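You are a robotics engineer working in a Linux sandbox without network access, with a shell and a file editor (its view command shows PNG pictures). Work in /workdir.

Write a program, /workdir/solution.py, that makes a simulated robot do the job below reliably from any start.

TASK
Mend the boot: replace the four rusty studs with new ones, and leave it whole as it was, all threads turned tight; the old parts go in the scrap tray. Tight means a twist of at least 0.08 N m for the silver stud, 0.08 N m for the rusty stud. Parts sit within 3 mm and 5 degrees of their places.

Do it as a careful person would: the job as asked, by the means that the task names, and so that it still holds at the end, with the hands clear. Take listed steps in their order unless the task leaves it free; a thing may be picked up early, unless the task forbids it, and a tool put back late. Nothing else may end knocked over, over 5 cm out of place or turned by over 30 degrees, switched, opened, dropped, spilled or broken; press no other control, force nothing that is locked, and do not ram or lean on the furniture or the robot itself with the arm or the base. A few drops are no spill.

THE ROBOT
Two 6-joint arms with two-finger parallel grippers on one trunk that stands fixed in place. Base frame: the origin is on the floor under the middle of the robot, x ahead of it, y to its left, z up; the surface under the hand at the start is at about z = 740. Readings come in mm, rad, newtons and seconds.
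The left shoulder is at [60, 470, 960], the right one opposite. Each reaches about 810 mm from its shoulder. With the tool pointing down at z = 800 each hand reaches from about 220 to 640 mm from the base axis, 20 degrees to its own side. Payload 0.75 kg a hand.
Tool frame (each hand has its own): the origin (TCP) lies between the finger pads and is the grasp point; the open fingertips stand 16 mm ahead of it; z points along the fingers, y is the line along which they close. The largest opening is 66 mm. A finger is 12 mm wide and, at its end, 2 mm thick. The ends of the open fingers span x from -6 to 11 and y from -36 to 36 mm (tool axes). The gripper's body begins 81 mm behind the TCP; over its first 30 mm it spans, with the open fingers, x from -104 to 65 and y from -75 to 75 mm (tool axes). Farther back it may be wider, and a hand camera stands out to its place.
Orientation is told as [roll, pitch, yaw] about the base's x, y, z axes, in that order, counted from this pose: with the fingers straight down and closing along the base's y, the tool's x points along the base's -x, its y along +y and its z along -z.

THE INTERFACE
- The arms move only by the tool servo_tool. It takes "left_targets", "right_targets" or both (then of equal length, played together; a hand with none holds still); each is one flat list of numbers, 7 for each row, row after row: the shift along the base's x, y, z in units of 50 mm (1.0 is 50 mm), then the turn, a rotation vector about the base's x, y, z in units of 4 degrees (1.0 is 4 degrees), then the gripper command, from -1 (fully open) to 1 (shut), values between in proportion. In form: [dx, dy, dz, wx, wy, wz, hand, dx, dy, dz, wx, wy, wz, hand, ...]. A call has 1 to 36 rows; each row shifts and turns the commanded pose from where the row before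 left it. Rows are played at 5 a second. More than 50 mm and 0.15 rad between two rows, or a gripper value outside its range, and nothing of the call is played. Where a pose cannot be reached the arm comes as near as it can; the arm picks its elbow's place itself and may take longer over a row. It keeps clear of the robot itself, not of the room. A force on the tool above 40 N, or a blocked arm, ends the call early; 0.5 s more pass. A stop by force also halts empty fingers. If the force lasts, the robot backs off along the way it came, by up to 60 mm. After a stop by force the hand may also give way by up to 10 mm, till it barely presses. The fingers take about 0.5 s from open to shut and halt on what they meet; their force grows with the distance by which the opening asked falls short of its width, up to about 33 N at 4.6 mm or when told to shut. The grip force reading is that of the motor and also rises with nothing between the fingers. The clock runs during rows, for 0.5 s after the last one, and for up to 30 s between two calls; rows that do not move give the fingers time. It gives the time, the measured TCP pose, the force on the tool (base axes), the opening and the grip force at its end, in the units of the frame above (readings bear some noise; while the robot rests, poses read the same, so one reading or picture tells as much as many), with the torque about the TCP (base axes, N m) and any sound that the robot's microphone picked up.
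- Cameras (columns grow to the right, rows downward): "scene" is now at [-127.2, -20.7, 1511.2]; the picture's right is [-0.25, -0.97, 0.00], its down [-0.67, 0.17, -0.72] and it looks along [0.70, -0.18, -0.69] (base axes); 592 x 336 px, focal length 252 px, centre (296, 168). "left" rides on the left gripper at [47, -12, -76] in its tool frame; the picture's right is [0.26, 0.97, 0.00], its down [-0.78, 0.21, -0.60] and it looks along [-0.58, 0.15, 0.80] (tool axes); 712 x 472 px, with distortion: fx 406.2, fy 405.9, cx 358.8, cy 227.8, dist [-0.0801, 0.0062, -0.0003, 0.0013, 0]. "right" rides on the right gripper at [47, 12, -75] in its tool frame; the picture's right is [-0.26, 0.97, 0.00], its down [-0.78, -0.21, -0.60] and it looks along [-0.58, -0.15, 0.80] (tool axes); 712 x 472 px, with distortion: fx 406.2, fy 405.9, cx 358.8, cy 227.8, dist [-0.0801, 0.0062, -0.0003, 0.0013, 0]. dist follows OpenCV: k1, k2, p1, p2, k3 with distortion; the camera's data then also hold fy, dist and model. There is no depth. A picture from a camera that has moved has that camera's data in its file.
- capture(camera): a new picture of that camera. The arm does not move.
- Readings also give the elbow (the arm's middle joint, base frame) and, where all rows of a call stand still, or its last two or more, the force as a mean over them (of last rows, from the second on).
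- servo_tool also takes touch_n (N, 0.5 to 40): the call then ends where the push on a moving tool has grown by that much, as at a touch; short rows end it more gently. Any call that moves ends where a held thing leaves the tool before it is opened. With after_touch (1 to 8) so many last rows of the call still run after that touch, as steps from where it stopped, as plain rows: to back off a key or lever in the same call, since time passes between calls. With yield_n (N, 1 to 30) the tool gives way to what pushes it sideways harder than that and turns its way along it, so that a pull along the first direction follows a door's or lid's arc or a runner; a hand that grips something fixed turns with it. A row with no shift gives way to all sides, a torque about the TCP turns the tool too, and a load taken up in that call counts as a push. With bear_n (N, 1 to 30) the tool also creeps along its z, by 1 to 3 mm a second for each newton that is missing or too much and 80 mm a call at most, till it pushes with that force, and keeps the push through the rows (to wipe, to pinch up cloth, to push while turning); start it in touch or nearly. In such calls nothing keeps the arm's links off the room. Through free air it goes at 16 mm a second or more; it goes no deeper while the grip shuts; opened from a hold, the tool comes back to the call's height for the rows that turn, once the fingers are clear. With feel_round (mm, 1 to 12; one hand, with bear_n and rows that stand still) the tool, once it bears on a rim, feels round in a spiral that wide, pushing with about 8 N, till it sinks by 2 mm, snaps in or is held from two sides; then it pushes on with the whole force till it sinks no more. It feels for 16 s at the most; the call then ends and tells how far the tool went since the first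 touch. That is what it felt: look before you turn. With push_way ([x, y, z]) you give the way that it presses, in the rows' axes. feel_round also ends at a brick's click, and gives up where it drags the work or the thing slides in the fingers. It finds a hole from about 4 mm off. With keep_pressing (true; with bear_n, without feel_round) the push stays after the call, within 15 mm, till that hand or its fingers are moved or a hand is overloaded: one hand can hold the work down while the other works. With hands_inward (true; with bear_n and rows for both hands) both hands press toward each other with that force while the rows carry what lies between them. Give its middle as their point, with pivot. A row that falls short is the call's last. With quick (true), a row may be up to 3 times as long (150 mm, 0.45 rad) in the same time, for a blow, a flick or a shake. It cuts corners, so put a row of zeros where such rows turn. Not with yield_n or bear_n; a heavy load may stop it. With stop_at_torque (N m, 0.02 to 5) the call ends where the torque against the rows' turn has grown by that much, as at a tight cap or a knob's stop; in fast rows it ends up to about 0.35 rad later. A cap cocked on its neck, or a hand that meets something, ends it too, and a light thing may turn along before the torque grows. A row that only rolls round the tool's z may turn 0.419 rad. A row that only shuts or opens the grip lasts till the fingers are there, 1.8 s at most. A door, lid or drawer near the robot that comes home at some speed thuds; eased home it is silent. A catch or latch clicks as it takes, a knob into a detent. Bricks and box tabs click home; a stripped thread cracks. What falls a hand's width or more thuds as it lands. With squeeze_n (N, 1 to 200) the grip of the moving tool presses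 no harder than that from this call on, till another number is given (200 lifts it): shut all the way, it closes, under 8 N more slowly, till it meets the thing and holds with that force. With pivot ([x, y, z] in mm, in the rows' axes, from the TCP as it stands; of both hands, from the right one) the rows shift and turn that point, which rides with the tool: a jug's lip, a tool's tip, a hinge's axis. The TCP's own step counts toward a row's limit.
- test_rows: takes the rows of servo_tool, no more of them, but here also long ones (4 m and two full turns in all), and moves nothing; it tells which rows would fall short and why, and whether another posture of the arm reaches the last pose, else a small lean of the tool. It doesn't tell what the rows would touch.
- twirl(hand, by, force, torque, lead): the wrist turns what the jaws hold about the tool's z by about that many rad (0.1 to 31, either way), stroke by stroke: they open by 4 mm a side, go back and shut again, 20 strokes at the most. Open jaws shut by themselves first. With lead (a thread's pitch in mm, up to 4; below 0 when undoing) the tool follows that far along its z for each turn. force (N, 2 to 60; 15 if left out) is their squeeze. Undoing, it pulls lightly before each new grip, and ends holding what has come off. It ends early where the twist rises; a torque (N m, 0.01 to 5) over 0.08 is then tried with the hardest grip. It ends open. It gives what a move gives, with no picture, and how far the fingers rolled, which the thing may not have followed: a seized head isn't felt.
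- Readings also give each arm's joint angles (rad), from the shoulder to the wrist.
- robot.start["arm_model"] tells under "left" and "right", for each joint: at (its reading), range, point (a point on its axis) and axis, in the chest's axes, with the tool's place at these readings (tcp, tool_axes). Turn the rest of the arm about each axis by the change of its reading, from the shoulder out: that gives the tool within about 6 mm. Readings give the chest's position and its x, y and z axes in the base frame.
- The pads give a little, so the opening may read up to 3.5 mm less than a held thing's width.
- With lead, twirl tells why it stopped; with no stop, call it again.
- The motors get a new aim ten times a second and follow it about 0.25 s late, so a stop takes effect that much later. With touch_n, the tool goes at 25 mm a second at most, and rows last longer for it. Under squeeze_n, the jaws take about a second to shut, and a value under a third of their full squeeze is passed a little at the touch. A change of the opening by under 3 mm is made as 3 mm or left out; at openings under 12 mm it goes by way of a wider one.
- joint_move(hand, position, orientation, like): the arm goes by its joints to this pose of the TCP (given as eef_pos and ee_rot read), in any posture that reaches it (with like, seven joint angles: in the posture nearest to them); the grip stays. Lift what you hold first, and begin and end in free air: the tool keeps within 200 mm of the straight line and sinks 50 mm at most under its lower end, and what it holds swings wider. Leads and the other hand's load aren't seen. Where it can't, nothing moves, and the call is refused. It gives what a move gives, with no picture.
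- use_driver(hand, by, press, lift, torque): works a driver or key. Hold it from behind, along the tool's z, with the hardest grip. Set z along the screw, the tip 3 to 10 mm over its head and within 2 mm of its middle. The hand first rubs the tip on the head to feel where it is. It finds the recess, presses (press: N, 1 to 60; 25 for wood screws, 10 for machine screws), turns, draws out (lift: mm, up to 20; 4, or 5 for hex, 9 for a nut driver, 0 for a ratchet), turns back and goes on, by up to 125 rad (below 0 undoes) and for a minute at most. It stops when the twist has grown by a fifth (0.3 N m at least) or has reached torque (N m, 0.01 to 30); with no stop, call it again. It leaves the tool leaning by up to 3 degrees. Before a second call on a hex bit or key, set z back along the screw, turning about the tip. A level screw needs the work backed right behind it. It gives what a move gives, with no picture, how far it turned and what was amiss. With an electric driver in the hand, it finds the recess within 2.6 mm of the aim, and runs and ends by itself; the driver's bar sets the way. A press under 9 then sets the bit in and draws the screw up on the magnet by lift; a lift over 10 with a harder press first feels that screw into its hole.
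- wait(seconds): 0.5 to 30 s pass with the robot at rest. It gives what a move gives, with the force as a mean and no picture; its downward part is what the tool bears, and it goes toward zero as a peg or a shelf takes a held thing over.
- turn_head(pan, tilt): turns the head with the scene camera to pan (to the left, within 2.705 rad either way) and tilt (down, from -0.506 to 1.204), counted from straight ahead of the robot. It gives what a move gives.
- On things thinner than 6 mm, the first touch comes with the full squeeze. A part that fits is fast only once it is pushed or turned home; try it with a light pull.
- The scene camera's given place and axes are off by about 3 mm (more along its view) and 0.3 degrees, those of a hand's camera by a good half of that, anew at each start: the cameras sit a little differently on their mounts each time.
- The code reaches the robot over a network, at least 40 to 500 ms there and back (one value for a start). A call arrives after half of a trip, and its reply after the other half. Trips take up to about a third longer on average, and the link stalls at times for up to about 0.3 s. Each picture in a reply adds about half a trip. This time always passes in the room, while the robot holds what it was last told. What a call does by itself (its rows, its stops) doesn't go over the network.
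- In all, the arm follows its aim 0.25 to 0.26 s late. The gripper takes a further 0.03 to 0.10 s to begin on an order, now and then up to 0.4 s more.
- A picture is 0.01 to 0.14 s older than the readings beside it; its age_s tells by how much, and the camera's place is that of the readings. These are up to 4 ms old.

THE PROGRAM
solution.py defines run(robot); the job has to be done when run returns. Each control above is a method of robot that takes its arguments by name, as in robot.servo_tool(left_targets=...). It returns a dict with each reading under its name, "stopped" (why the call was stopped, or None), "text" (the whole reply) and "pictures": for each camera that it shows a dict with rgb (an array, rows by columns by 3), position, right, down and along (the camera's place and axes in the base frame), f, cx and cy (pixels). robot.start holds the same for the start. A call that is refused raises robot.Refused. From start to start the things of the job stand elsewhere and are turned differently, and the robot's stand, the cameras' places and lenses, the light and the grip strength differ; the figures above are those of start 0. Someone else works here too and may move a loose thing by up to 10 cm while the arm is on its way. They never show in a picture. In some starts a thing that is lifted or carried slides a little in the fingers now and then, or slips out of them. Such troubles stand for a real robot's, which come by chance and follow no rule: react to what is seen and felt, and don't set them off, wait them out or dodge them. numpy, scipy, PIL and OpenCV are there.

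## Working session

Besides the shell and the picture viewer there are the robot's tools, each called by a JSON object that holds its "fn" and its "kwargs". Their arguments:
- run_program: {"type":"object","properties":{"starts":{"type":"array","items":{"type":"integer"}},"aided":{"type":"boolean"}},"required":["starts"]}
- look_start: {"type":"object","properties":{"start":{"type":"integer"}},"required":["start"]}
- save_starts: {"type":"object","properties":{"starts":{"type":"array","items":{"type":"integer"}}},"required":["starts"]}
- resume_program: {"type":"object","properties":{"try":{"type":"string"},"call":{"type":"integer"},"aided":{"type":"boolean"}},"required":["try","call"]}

Start 0 reads:
time_s: 0.0
left_eef_pos: [352.2, 4.3, 1005.8]
left_ee_rot: [0.016, 0.009, -0.005]
left_wrist_force: [-1.0, 0.8, -0.7]
left_wrist_torque: [-0.04, 0.01, 0.01]
left_finger_gap: 66.0
left_grip_force: 0.0
left_joint angles: [1.011, 0.92, 0.0, 0.272, 0.0, 1.967, 1.005]
left_elbow: [206.2, 237.0, 1095.0]
right_eef_pos: [356.6, -297.7, 1111.4]
right_ee_rot: [-0.007, 0.012, 0.002]
right_wrist_force: [0.3, -0.2, 0.7]
right_wrist_torque: [0.03, 0.02, -0.04]
right_finger_gap: 66.0
right_grip_force: 0.0
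right_joint angles: [0.525, -0.031, 0.0, 1.436, 0.0, 1.751, 0.524]
right_elbow: [103.0, -445.0, 1261.9]
chest position: [0.0, -0.0, 960.0]
chest axes: [[1.0, 0.0, 0.0], [0.0, 1.0, 0.0], [0.0, 0.0, 1.0]]
head pan, tilt: [-0.255, 0.759]
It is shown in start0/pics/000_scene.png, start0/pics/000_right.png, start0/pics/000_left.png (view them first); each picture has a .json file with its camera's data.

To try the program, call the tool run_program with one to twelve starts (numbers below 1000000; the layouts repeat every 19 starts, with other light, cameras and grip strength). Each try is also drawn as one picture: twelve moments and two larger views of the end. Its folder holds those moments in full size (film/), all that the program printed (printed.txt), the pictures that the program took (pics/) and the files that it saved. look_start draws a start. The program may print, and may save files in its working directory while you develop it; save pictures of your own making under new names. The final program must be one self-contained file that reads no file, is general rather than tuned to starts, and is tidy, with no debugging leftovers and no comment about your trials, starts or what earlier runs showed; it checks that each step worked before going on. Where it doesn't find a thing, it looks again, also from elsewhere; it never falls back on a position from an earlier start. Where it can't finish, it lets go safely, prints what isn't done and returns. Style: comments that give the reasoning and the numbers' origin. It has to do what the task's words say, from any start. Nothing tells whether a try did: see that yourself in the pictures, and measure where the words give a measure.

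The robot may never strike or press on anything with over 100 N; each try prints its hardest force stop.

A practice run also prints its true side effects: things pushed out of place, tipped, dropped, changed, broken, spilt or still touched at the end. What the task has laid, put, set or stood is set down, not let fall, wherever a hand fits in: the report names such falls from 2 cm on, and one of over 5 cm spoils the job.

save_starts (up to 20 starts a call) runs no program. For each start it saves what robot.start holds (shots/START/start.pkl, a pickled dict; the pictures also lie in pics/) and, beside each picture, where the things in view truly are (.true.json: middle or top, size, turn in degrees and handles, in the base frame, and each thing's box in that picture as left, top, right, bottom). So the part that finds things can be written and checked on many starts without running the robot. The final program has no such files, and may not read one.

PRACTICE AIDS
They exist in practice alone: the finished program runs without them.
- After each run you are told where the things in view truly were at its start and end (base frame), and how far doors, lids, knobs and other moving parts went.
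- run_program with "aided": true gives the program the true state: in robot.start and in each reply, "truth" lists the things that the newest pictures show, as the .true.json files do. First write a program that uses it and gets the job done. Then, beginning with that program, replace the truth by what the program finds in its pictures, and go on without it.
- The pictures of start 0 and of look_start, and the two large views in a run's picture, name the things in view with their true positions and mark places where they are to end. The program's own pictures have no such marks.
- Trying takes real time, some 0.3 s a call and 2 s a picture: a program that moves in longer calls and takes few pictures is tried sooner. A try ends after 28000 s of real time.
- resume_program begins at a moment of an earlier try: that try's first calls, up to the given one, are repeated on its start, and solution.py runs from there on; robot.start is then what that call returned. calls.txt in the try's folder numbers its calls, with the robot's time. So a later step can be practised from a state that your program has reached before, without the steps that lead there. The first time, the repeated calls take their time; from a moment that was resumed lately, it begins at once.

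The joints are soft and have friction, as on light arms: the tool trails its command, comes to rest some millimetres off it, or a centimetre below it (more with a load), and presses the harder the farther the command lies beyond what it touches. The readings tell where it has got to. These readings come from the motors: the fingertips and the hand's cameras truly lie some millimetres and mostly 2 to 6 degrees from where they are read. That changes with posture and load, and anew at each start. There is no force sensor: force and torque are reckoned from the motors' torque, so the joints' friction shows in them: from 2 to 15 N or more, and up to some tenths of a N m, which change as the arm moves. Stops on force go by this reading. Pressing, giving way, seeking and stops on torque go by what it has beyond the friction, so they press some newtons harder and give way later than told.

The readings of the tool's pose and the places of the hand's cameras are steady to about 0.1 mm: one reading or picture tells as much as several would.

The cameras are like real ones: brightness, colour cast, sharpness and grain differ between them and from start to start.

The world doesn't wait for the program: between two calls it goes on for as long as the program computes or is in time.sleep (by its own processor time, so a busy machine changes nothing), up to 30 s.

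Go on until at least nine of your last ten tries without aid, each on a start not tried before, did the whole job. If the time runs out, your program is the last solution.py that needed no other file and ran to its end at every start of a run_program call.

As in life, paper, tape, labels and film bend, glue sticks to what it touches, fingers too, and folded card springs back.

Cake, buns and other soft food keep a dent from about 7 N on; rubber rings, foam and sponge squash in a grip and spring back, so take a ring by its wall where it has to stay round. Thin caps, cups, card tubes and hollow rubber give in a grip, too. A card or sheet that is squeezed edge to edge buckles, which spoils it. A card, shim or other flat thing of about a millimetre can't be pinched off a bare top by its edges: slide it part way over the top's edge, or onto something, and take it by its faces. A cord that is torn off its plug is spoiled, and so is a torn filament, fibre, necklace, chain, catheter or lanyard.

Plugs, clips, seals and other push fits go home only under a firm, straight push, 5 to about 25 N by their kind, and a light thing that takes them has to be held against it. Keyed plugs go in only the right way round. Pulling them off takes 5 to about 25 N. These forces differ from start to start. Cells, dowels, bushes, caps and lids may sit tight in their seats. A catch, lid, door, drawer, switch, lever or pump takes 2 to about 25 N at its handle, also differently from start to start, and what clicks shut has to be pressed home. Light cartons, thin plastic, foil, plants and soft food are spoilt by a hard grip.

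```bash
cd /workdir; ls -laR . | head -50; cat start0/pics/*.json; nproc; python3 -V; pip list 2>/dev/null
```

```text
.:
total 16
drwxr-xr-x  4 agent agent 4096 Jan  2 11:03 .
drwxr-xr-x 22 root  root  4096 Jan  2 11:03 ..
drwxr-xr-x  2 agent agent 4096 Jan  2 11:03 pics
drwxr-xr-x  3 agent agent 4096 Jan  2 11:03 start0

./pics:
total 8
drwxr-xr-x 2 agent agent 4096 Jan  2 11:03 .
drwxr-xr-x 4 agent agent 4096 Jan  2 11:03 ..

./start0:
total 12
drwxr-xr-x 3 agent agent 4096 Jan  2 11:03 .
drwxr-xr-x 4 agent agent 4096 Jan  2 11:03 ..
drwxr-xr-x 2 agent agent 4096 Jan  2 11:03 pics

./start0/pics:
total 1104
drwxr-xr-x 2 agent agent   4096 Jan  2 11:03 .
drwxr-xr-x 3 agent agent   4096 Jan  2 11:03 ..
-rw-r--r-- 1 agent agent    274 Jan  1  1970 000_left.json
-rw-r--r-- 1 agent agent 349328 Jan  1  1970 000_left.png
-rw-r--r-- 1 agent agent    278 Jan  1  1970 000_right.json
-rw-r--r-- 1 agent agent 443669 Jan  1  1970 000_right.png
-rw-r--r-- 1 agent agent    197 Jan  1  1970 000_scene.json
-rw-r--r-- 1 agent agent 309259 Jan  1  1970 000_scene.png
{"position": [305.8, -8.6, 1080.8], "right": [-0.2529, 0.9673, 0.0183], "down": [0.7813, 0.1929, 0.5936], "along": [0.5708, 0.1644, -0.8046], "f": 406.2, "cx": 358.8, "cy": 227.8, "fy": 405.9, "dist": [-0.0801, 0.0062, -0.0003, 0.0013, 0], "model": "radial", "age_s": 0.119}{"position": [310.3, -284.1, 1188.6], "right": [0.2518, 0.9678, -0.0079], "down": [0.7834, -0.1991, 0.5888], "along": [0.5682, -0.1544, -0.8083], "f": 406.2, "cx": 358.8, "cy": 227.8, "fy": 405.9, "dist": [-0.0801, 0.0062, -0.0003, 0.0013, 0], "model": "radial", "age_s": 0.128}{"position": [-127.2, -20.7, 1511.2], "right": [-0.2517, -0.9678, 0.0], "down": [-0.6665, 0.1734, -0.725], "along": [0.7017, -0.1825, -0.6887], "f": 252.0, "cx": 296.0, "cy": 168.0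, "age_s": 0.134}2
Python 3.13.15
```

View /workdir/start0/pics/000_scene.png

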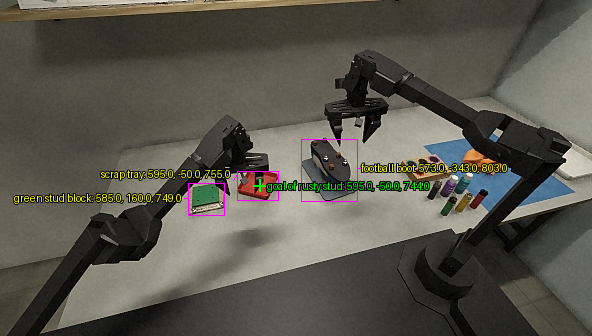

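View /workdir/start0/pics/000_left.png

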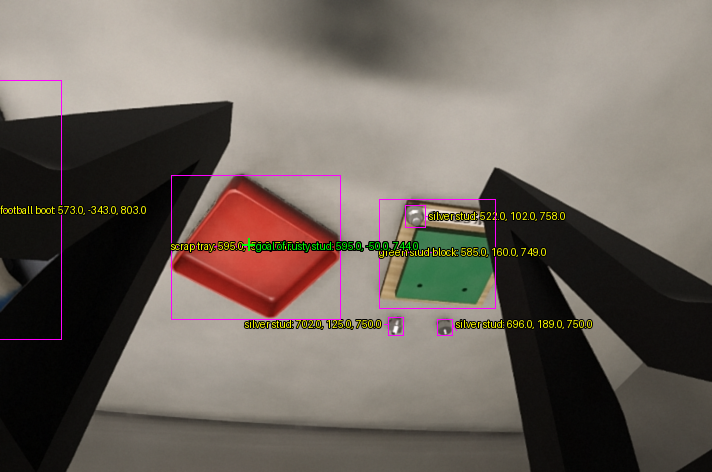

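View /workdir/start0/pics/000_right.png

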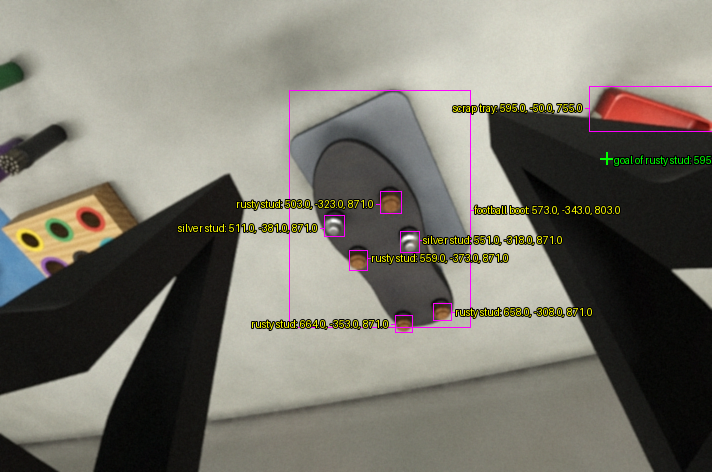

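{"fn": "save_starts", "kwargs": {"starts": [0,1,2,3,4,5,6,7,8,9,10,11,12,13,14,15,16,17,18]}}

```text
shots/0: start.pkl, pics/000_scene.true.json, pics/000_right.true.json, pics/000_left.true.json
shots/1: start.pkl, pics/000_scene.true.json, pics/000_right.true.json, pics/000_left.true.json
shots/2: start.pkl, pics/000_scene.true.json, pics/000_right.true.json, pics/000_left.true.json
shots/3: start.pkl, pics/000_scene.true.json, pics/000_right.true.json, pics/000_left.true.json
shots/4: start.pkl, pics/000_scene.true.json, pics/000_right.true.json, pics/000_left.true.json
shots/5: start.pkl, pics/000_scene.true.json, pics/000_right.true.json, pics/000_left.true.json
shots/6: start.pkl, pics/000_scene.true.json, pics/000_right.true.json, pics/000_left.true.json
shots/7: start.pkl, pics/000_scene.true.json, pics/000_right.true.json, pics/000_left.true.json
shots/8: start.pkl, pics/000_scene.true.json, pics/000_right.true.json, pics/000_left.true.json
shots/9: start.pkl, pics/000_scene.true.json, pics/000_right.true.json, pics/000_left.true.json
shots/10: start.pkl, pics/000_scene.true.json, pics/000_right.true.json, pics/000_left.true.json
shots/11: start.pkl, pics/000_scene.true.json, pics/000_right.true.json, pics/000_left.true.json
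shots/12: start.pkl, pics/000_scene.true.json, pics/000_right.true.json, pics/000_left.true.json
shots/13: start.pkl, pics/000_scene.true.json, pics/000_right.true.json, pics/000_left.true.json
shots/14: start.pkl, pics/000_scene.true.json, pics/000_right.true.json, pics/000_left.true.json
shots/15: start.pkl, pics/000_scene.true.json, pics/000_right.true.json, pics/000_left.true.json
shots/16: start.pkl, pics/000_scene.true.json, pics/000_right.true.json, pics/000_left.true.json
shots/17: start.pkl, pics/000_scene.true.json, pics/000_right.true.json, pics/000_left.true.json
shots/18: start.pkl, pics/000_scene.true.json, pics/000_right.true.json, pics/000_left.true.json
```

{"fn": "look_start", "kwargs": {"start": 1}}

```text
time_s: 0.0
left_eef_pos: [285.4, 38.6, 1044.8]
left_ee_rot: [0.015, 0.009, -0.007]
left_wrist_force: [0.0, 0.3, -0.9]
left_wrist_torque: [0.0, -0.02, 0.02]
left_finger_gap: 65.9
left_grip_force: 0.1
left_joint angles: [1.089, 0.492, 0.0, 0.918, 0.0, 1.751, 1.082]
left_elbow: [150.1, 297.9, 1196.0]
right_eef_pos: [284.2, -210.4, 1118.3]
right_ee_rot: [-0.01, 0.009, 0.003]
right_wrist_force: [0.9, -0.6, -0.4]
right_wrist_torque: [0.01, -0.02, 0.01]
right_finger_gap: 65.9
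right_grip_force: 0.0
right_joint angles: [0.859, -0.028, 0.0, 1.408, 0.0, 1.775, 0.855]
right_elbow: [94.0, -431.1, 1261.8]
chest position: [0.1, -0.0, 960.1]
chest axes: [[1.0, 0.0, 0.0], [0.0, 1.0, 0.0], [0.0, 0.0, 1.0]]
head pan, tilt: [-0.368, 0.628]
pictures: runs/002_start1/pics/000_scene.png, runs/002_start1/pics/000_right.png, runs/002_start1/pics/000_left.png
```

```bash
cd /workdir; ls shots/0 shots/0/pics; cat shots/0/pics/*.true.json; python3 -c "
import pickle
d=pickle.load(open('shots/0/start.pkl','rb'))
for k,v in d.items():
    if k=='pictures':
        for c,p in v.items(): print(c,{a:(b if a!='rgb' else b.shape) for a,b in p.items()})
    else: print(k,repr(v))
import numpy,scipy,cv2,PIL
print(numpy.__version__,scipy.__version__,cv2.__version__,PIL.__version__)
"; free -g; which gcc g++ cc
```

```text
shots/0:
pics
start.pkl

shots/0/pics:
000_left.json
000_left.png
000_left.true.json
000_right.json
000_right.png
000_right.true.json
000_scene.json
000_scene.png
000_scene.true.json
{"time_s": 0.0, "things": [{"name": "football boot", "centre": [573.0, -343.0, 803.0], "size": [257.0, 150.0, 127.0], "yaw": -172.0, "tilt": 0, "foot_top_z": [740.0, 867.0], "box": [-19, 80, 61, 339]}, {"name": "silver stud", "centre": [702.0, 125.0, 750.0], "size": [18.0, 18.0, 20.0], "yaw": 106.0, "tilt": 121, "foot_top_z": [733.0, 766.0], "box": [388, 317, 403, 335]}, {"name": "silver stud", "centre": [522.0, 102.0, 758.0], "size": [18.0, 18.0, 20.0], "yaw": -76.0, "tilt": 0, "foot_top_z": [748.0, 768.0], "box": [405, 205, 425, 227]}, {"name": "silver stud", "centre": [551.0, -318.0, 871.0], "size": [18.0, 18.0, 20.0], "yaw": -172.0, "tilt": 0, "foot_top_z": [861.0, 881.0]}, {"name": "silver stud", "centre": [696.0, 189.0, 750.0], "size": [18.0, 18.0, 20.0], "yaw": 131.0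, "tilt": 180, "foot_top_z": [740.0, 760.0], "box": [437, 319, 452, 335]}, {"name": "silver stud", "centre": [511.0, -381.0, 871.0], "size": [18.0, 18.0, 20.0], "yaw": -172.0, "tilt": 0, "foot_top_z": [861.0, 881.0]}, {"name": "rusty stud", "centre": [658.0, -308.0, 871.0], "size": [18.0, 18.0, 20.0], "yaw": -172.0, "tilt": 0, "foot_top_z": [861.0, 881.0]}, {"name": "rusty stud", "centre": [664.0, -353.0, 871.0], "size": [18.0, 18.0, 20.0], "yaw": -172.0, "tilt": 0, "foot_top_z": [861.0, 881.0]}, {"name": "rusty stud", "centre": [559.0, -373.0, 871.0], "size": [18.0, 18.0, 20.0], "yaw": -172.0, "tilt": 0, "foot_top_z": [861.0, 881.0]}, {"name": "rusty stud", "centre": [503.0, -323.0, 871.0], "size": [18.0, 18.0, 20.0], "yaw": -172.0, "tilt": 0, "foot_top_z": [861.0, 881.0]}, {"name": "scrap", "top": [595.0, -50.0, 744.0], "size": [124.0, 124.0], "yaw": -31.0}, {"name": "scrap tray", "centre": [595.0, -50.0, 755.0], "size": [130.0, 130.0, 30.0], "yaw": -31.0, "tilt": 0, "foot_top_z": [740.0, 770.0], "box": [171, 175, 340, 319]}, {"name": "green stud block", "centre": [585.0, 160.0, 749.0], "size": [130.0, 140.0, 18.0], "yaw": -90.0, "tilt": 0, "foot_top_z": [740.0, 758.0], "box": [379, 199, 495, 308]}]}{"time_s": 0.0, "things": [{"name": "football boot", "centre": [573.0, -343.0, 803.0], "size": [257.0, 150.0, 127.0], "yaw": -172.0, "tilt": 0, "foot_top_z": [740.0, 867.0], "box": [289, 90, 470, 327]}, {"name": "silver stud", "centre": [702.0, 125.0, 750.0], "size": [18.0, 18.0, 20.0], "yaw": 106.0, "tilt": 121, "foot_top_z": [733.0, 766.0]}, {"name": "silver stud", "centre": [522.0, 102.0, 758.0], "size": [18.0, 18.0, 20.0], "yaw": -76.0, "tilt": 0, "foot_top_z": [748.0, 768.0]}, {"name": "silver stud", "centre": [551.0, -318.0, 871.0], "size": [18.0, 18.0, 20.0], "yaw":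 -172.0, "tilt": 0, "foot_top_z": [861.0, 881.0], "box": [400, 231, 419, 252]}, {"name": "silver stud", "centre": [696.0, 189.0, 750.0], "size": [18.0, 18.0, 20.0], "yaw": 131.0, "tilt": 180, "foot_top_z": [740.0, 760.0]}, {"name": "silver stud", "centre": [511.0, -381.0, 871.0], "size": [18.0, 18.0, 20.0], "yaw": -172.0, "tilt": 0, "foot_top_z": [861.0, 881.0], "box": [324, 215, 344, 236]}, {"name": "rusty stud", "centre": [658.0, -308.0, 871.0], "size": [18.0, 18.0, 20.0], "yaw": -172.0, "tilt": 0, "foot_top_z": [861.0, 881.0], "box": [433, 303, 451, 320]}, {"name": "rusty stud", "centre": [664.0, -353.0, 871.0], "size": [18.0, 18.0, 20.0], "yaw": -172.0, "tilt": 0, "foot_top_z": [861.0, 881.0], "box": [395, 315, 412, 332]}, {"name": "rusty stud", "centre": [559.0, -373.0, 871.0], "size": [18.0, 18.0, 20.0], "yaw": -172.0, "tilt": 0, "foot_top_z": [861.0, 881.0], "box": [349, 250, 367, 270]}, {"name": "rusty stud", "centre": [503.0, -323.0, 871.0], "size": [18.0, 18.0, 20.0], "yaw": -172.0, "tilt": 0, "foot_top_z": [861.0, 881.0], "box": [380, 191, 401, 213]}, {"name": "scrap", "top": [595.0, -50.0, 744.0], "size": [124.0, 124.0], "yaw": -31.0}, {"name": "scrap tray", "centre": [595.0, -50.0, 755.0], "size": [130.0, 130.0, 30.0], "yaw": -31.0, "tilt": 0, "foot_top_z": [740.0, 770.0], "box": [589, 86, 713, 131]}, {"name": "green stud block", "centre": [585.0, 160.0, 749.0], "size": [130.0, 140.0, 18.0], "yaw": -90.0, "tilt": 0, "foot_top_z": [740.0, 758.0]}]}{"time_s": 0.0, "things": [{"name": "football boot", "centre": [573.0, -343.0, 803.0], "size": [257.0, 150.0, 127.0], "yaw": -172.0, "tilt": 0, "foot_top_z": [740.0, 867.0], "box": [301, 139, 357, 201]}, {"name": "silver stud", "centre": [702.0, 125.0, 750.0], "size": [18.0, 18.0, 20.0], "yaw": 106.0, "tilt": 121, "foot_top_z":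 [733.0, 766.0]}, {"name": "silver stud", "centre": [522.0, 102.0, 758.0], "size": [18.0, 18.0, 20.0], "yaw": -76.0, "tilt": 0, "foot_top_z": [748.0, 768.0]}, {"name": "silver stud", "centre": [551.0, -318.0, 871.0], "size": [18.0, 18.0, 20.0], "yaw": -172.0, "tilt": 0, "foot_top_z": [861.0, 881.0]}, {"name": "silver stud", "centre": [696.0, 189.0, 750.0], "size": [18.0, 18.0, 20.0], "yaw": 131.0, "tilt": 180, "foot_top_z": [740.0, 760.0]}, {"name": "silver stud", "centre": [511.0, -381.0, 871.0], "size": [18.0, 18.0, 20.0], "yaw": -172.0, "tilt": 0, "foot_top_z": [861.0, 881.0]}, {"name": "rusty stud", "centre": [658.0, -308.0, 871.0], "size": [18.0, 18.0, 20.0], "yaw": -172.0, "tilt": 0, "foot_top_z": [861.0, 881.0]}, {"name": "rusty stud", "centre": [664.0, -353.0, 871.0], "size": [18.0, 18.0, 20.0], "yaw": -172.0, "tilt": 0, "foot_top_z": [861.0, 881.0]}, {"name": "rusty stud", "centre": [559.0, -373.0, 871.0], "size": [18.0, 18.0, 20.0], "yaw": -172.0, "tilt": 0, "foot_top_z": [861.0, 881.0]}, {"name": "rusty stud", "centre": [503.0, -323.0, 871.0], "size": [18.0, 18.0, 20.0], "yaw": -172.0, "tilt": 0, "foot_top_z": [861.0, 881.0]}, {"name": "scrap", "top": [595.0, -50.0, 744.0], "size": [124.0, 124.0], "yaw": -31.0}, {"name": "scrap tray", "centre": [595.0, -50.0, 755.0], "size": [130.0, 130.0, 30.0], "yaw": -31.0, "tilt": 0, "foot_top_z": [740.0, 770.0], "box": [237, 171, 278, 200]}, {"name": "green stud block", "centre": [585.0, 160.0, 749.0], "size": [130.0, 140.0, 18.0], "yaw": -90.0, "tilt": 0, "foot_top_z": [740.0, 758.0], "box": [188, 183, 224, 215]}]}stopped None
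text 'time_s: 0.0\nleft_eef_pos: [352.2, 4.3, 1005.8]\nleft_ee_rot: [0.016, 0.009, -0.005]\nleft_wrist_force: [-1.0, 0.8, -0.7]\nleft_wrist_torque: [-0.04, 0.01, 0.01]\nleft_finger_gap: 66.0\nleft_grip_force: 0.0\nleft_joint angles: [1.011, 0.92, 0.0, 0.272, 0.0, 1.967, 1.005]\nleft_elbow: [206.2, 237.0, 1095.0]\nright_eef_pos: [356.6, -297.7, 1111.4]\nright_ee_rot: [-0.007, 0.012, 0.002]\nright_wrist_force: [0.3, -0.2, 0.7]\nright_wrist_torque: [0.03, 0.02, -0.04]\nright_finger_gap: 66.0\nright_grip_force: 0.0\nright_joint angles: [0.525, -0.031, 0.0, 1.436, 0.0, 1.751, 0.524]\nright_elbow: [103.0, -445.0, 1261.9]\nchest position: [0.0, -0.0, 960.0]\nchest axes: [[1.0, 0.0, 0.0], [0.0, 1.0, 0.0], [0.0, 0.0, 1.0]]\nhead pan, tilt: [-0.255, 0.759]'
time_s 0.0
left_eef_pos [352.2, 4.3, 1005.8]
left_ee_rot [0.016, 0.009, -0.005]
left_wrist_force [-1.0, 0.8, -0.7]
left_wrist_torque [-0.04, 0.01, 0.01]
left_finger_gap 66.0
left_grip_force 0.0
left_joint angles [1.011, 0.92, 0.0, 0.272, 0.0, 1.967, 1.005]
left_elbow [206.2, 237.0, 1095.0]
right_eef_pos [356.6, -297.7, 1111.4]
right_ee_rot [-0.007, 0.012, 0.002]
right_wrist_force [0.3, -0.2, 0.7]
right_wrist_torque [0.03, 0.02, -0.04]
right_finger_gap 66.0
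right_grip_force 0.0
right_joint angles [0.525, -0.031, 0.0, 1.436, 0.0, 1.751, 0.524]
right_elbow [103.0, -445.0, 1261.9]
chest position [0.0, -0.0, 960.0]
chest axes [[1.0, 0.0, 0.0], [0.0, 1.0, 0.0], [0.0, 0.0, 1.0]]
head pan, tilt [-0.255, 0.759]
scene {'position': array([-127.2,  -20.7, 1511.2]), 'right': array([-0.2517, -0.9678,  0.    ]), 'down': array([-0.6665,  0.1734, -0.725 ]), 'along': array([ 0.7017, -0.1825, -0.6887]), 'f': 252.0, 'cx': 296.0, 'cy': 168.0, 'age_s': 0.134, 'rgb': (336, 592, 3)}
right {'position': array([ 310.3, -284.1, 1188.6]), 'right': array([ 0.2518,  0.9678, -0.0079]), 'down': array([ 0.7834, -0.1991,  0.5888]), 'along': array([ 0.5682, -0.1544, -0.8083]), 'f': 406.2, 'cx': 358.8, 'cy': 227.8, 'fy': 405.9, 'dist': array([-0.0801,  0.0062, -0.0003,  0.0013,  0.    ]), 'model': 'radial', 'age_s': 0.128, 'rgb': (472, 712, 3)}
left {'position': array([ 305.8,   -8.6, 1080.8]), 'right': array([-0.2529,  0.9673,  0.0183]), 'down': array([0.7813, 0.1929, 0.5936]), 'along': array([ 0.5708,  0.1644, -0.8046]), 'f': 406.2, 'cx': 358.8, 'cy': 227.8, 'fy': 405.9, 'dist': array([-0.0801,  0.0062, -0.0003,  0.0013,  0.    ]), 'model': 'radial', 'age_s': 0.119, 'rgb': (472, 712, 3)}
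arm_model {'left': {'at': [1.0102, 0.91909, 0.00017, 0.27297, 0.00052, 1.96751, 1.00496], 'range': [[-3.05433, 3.05433], [-1.81514, 1.22173], [0.0, 0.0], [0.03491, 3.10669], [-3.05433, 3.05433], [-1.8326, 2.19911], [-3.05433, 3.05433]], 'point': [[60.0, 470.0, -48.0], [60.0, 470.0, 0.0], [60.0, 470.0, 0.0], [206.0, 237.4, 134.6], [304.8, 80.0, 208.5], [354.2, 1.3, 245.5], [353.2, 2.9, 140.8]], 'axis': [[0.0, 0.0, -1.0], [0.8469, 0.5317, 0.0], [0.0, 0.0, 0.0], [0.8469, 0.5317, 0.0], [-0.494, 0.7869, -0.3697], [0.847, 0.5316, -0.0004], [0.0099, -0.015, 0.9998]], 'slides': [False, False, False, False, False, False, False], 'tcp': [352.3, 4.3, 45.8], 'tool_axes': [[-0.9999, 0.0045, 0.0092], [0.0047, 0.9999, 0.015], [-0.0091, 0.015, -0.9998]]}, 'right': {'at': [0.52622, -0.03176, 0.0, 1.43693, 0.00087, 1.75126, 0.52308], 'range': [[-3.05433, 3.05433], [-1.81514, 1.22173], [0.0, 0.0], [0.03491, 3.10669], [-3.05433, 3.05433], [-1.8326, 2.19911], [-3.05433, 3.05433]], 'point': [[60.0, -470.0, -48.1], [60.0, -470.0, 0.0], [60.0, -470.0, 0.0], [103.2, -444.9, 301.7], [273.8, -345.8, 334.7], [359.1, -296.3, 351.2], [357.7, -297.0, 246.5]], 'axis': [[0.0, 0.0, 1.0], [-0.5022, 0.8648, 0.0], [0.0, 0.0, 0.0], [-0.5022, 0.8648, 0.0], [0.8529, 0.4953, 0.1648], [-0.5023, 0.8647, 0.0008], [-0.0134, -0.0068, -0.9999]], 'slides': [False, False, False, False, False, False, False], 'tcp': [356.5, -297.6, 151.5], 'tool_axes': [[-0.9999, -0.0024, 0.0126], [-0.0025, 1.0, -0.0068], [-0.0126, -0.0068, -0.9999]]}}
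2.3.5 1.16.1 4.12.0 12.3.0
               total        used        free      shared  buff/cache   available
Mem:               3           0           3           0           0           3
Swap:              0           0           0which: no gcc in (/usr/local/sbin:/usr/local/bin:/usr/sbin:/usr/bin:/sbin:/bin)
which: no g++ in (/usr/local/sbin:/usr/local/bin:/usr/sbin:/usr/bin:/sbin:/bin)
which: no cc in (/usr/local/sbin:/usr/local/bin:/usr/sbin:/usr/bin:/sbin:/bin)
```

```bash
cd /workdir; mkdir -p v; python3 -c "
from PIL import Image
import numpy as np
for cam,w,h in (('scene',592,336),('left',712,472),('right',712,472)):
  for part,rng in enumerate((range(0,9),range(9,19))):
    n=len(rng)
    im=Image.new('RGB',(w*3,h*((n+2)//3)))
    for i,s in enumerate(rng):
        im.paste(Image.open(f'shots/{s}/pics/000_{cam}.png'),((i%3)*w,(i//3)*h))
    im.save(f'v/{cam}{part}.png')
"
```

```text
(no output)
```

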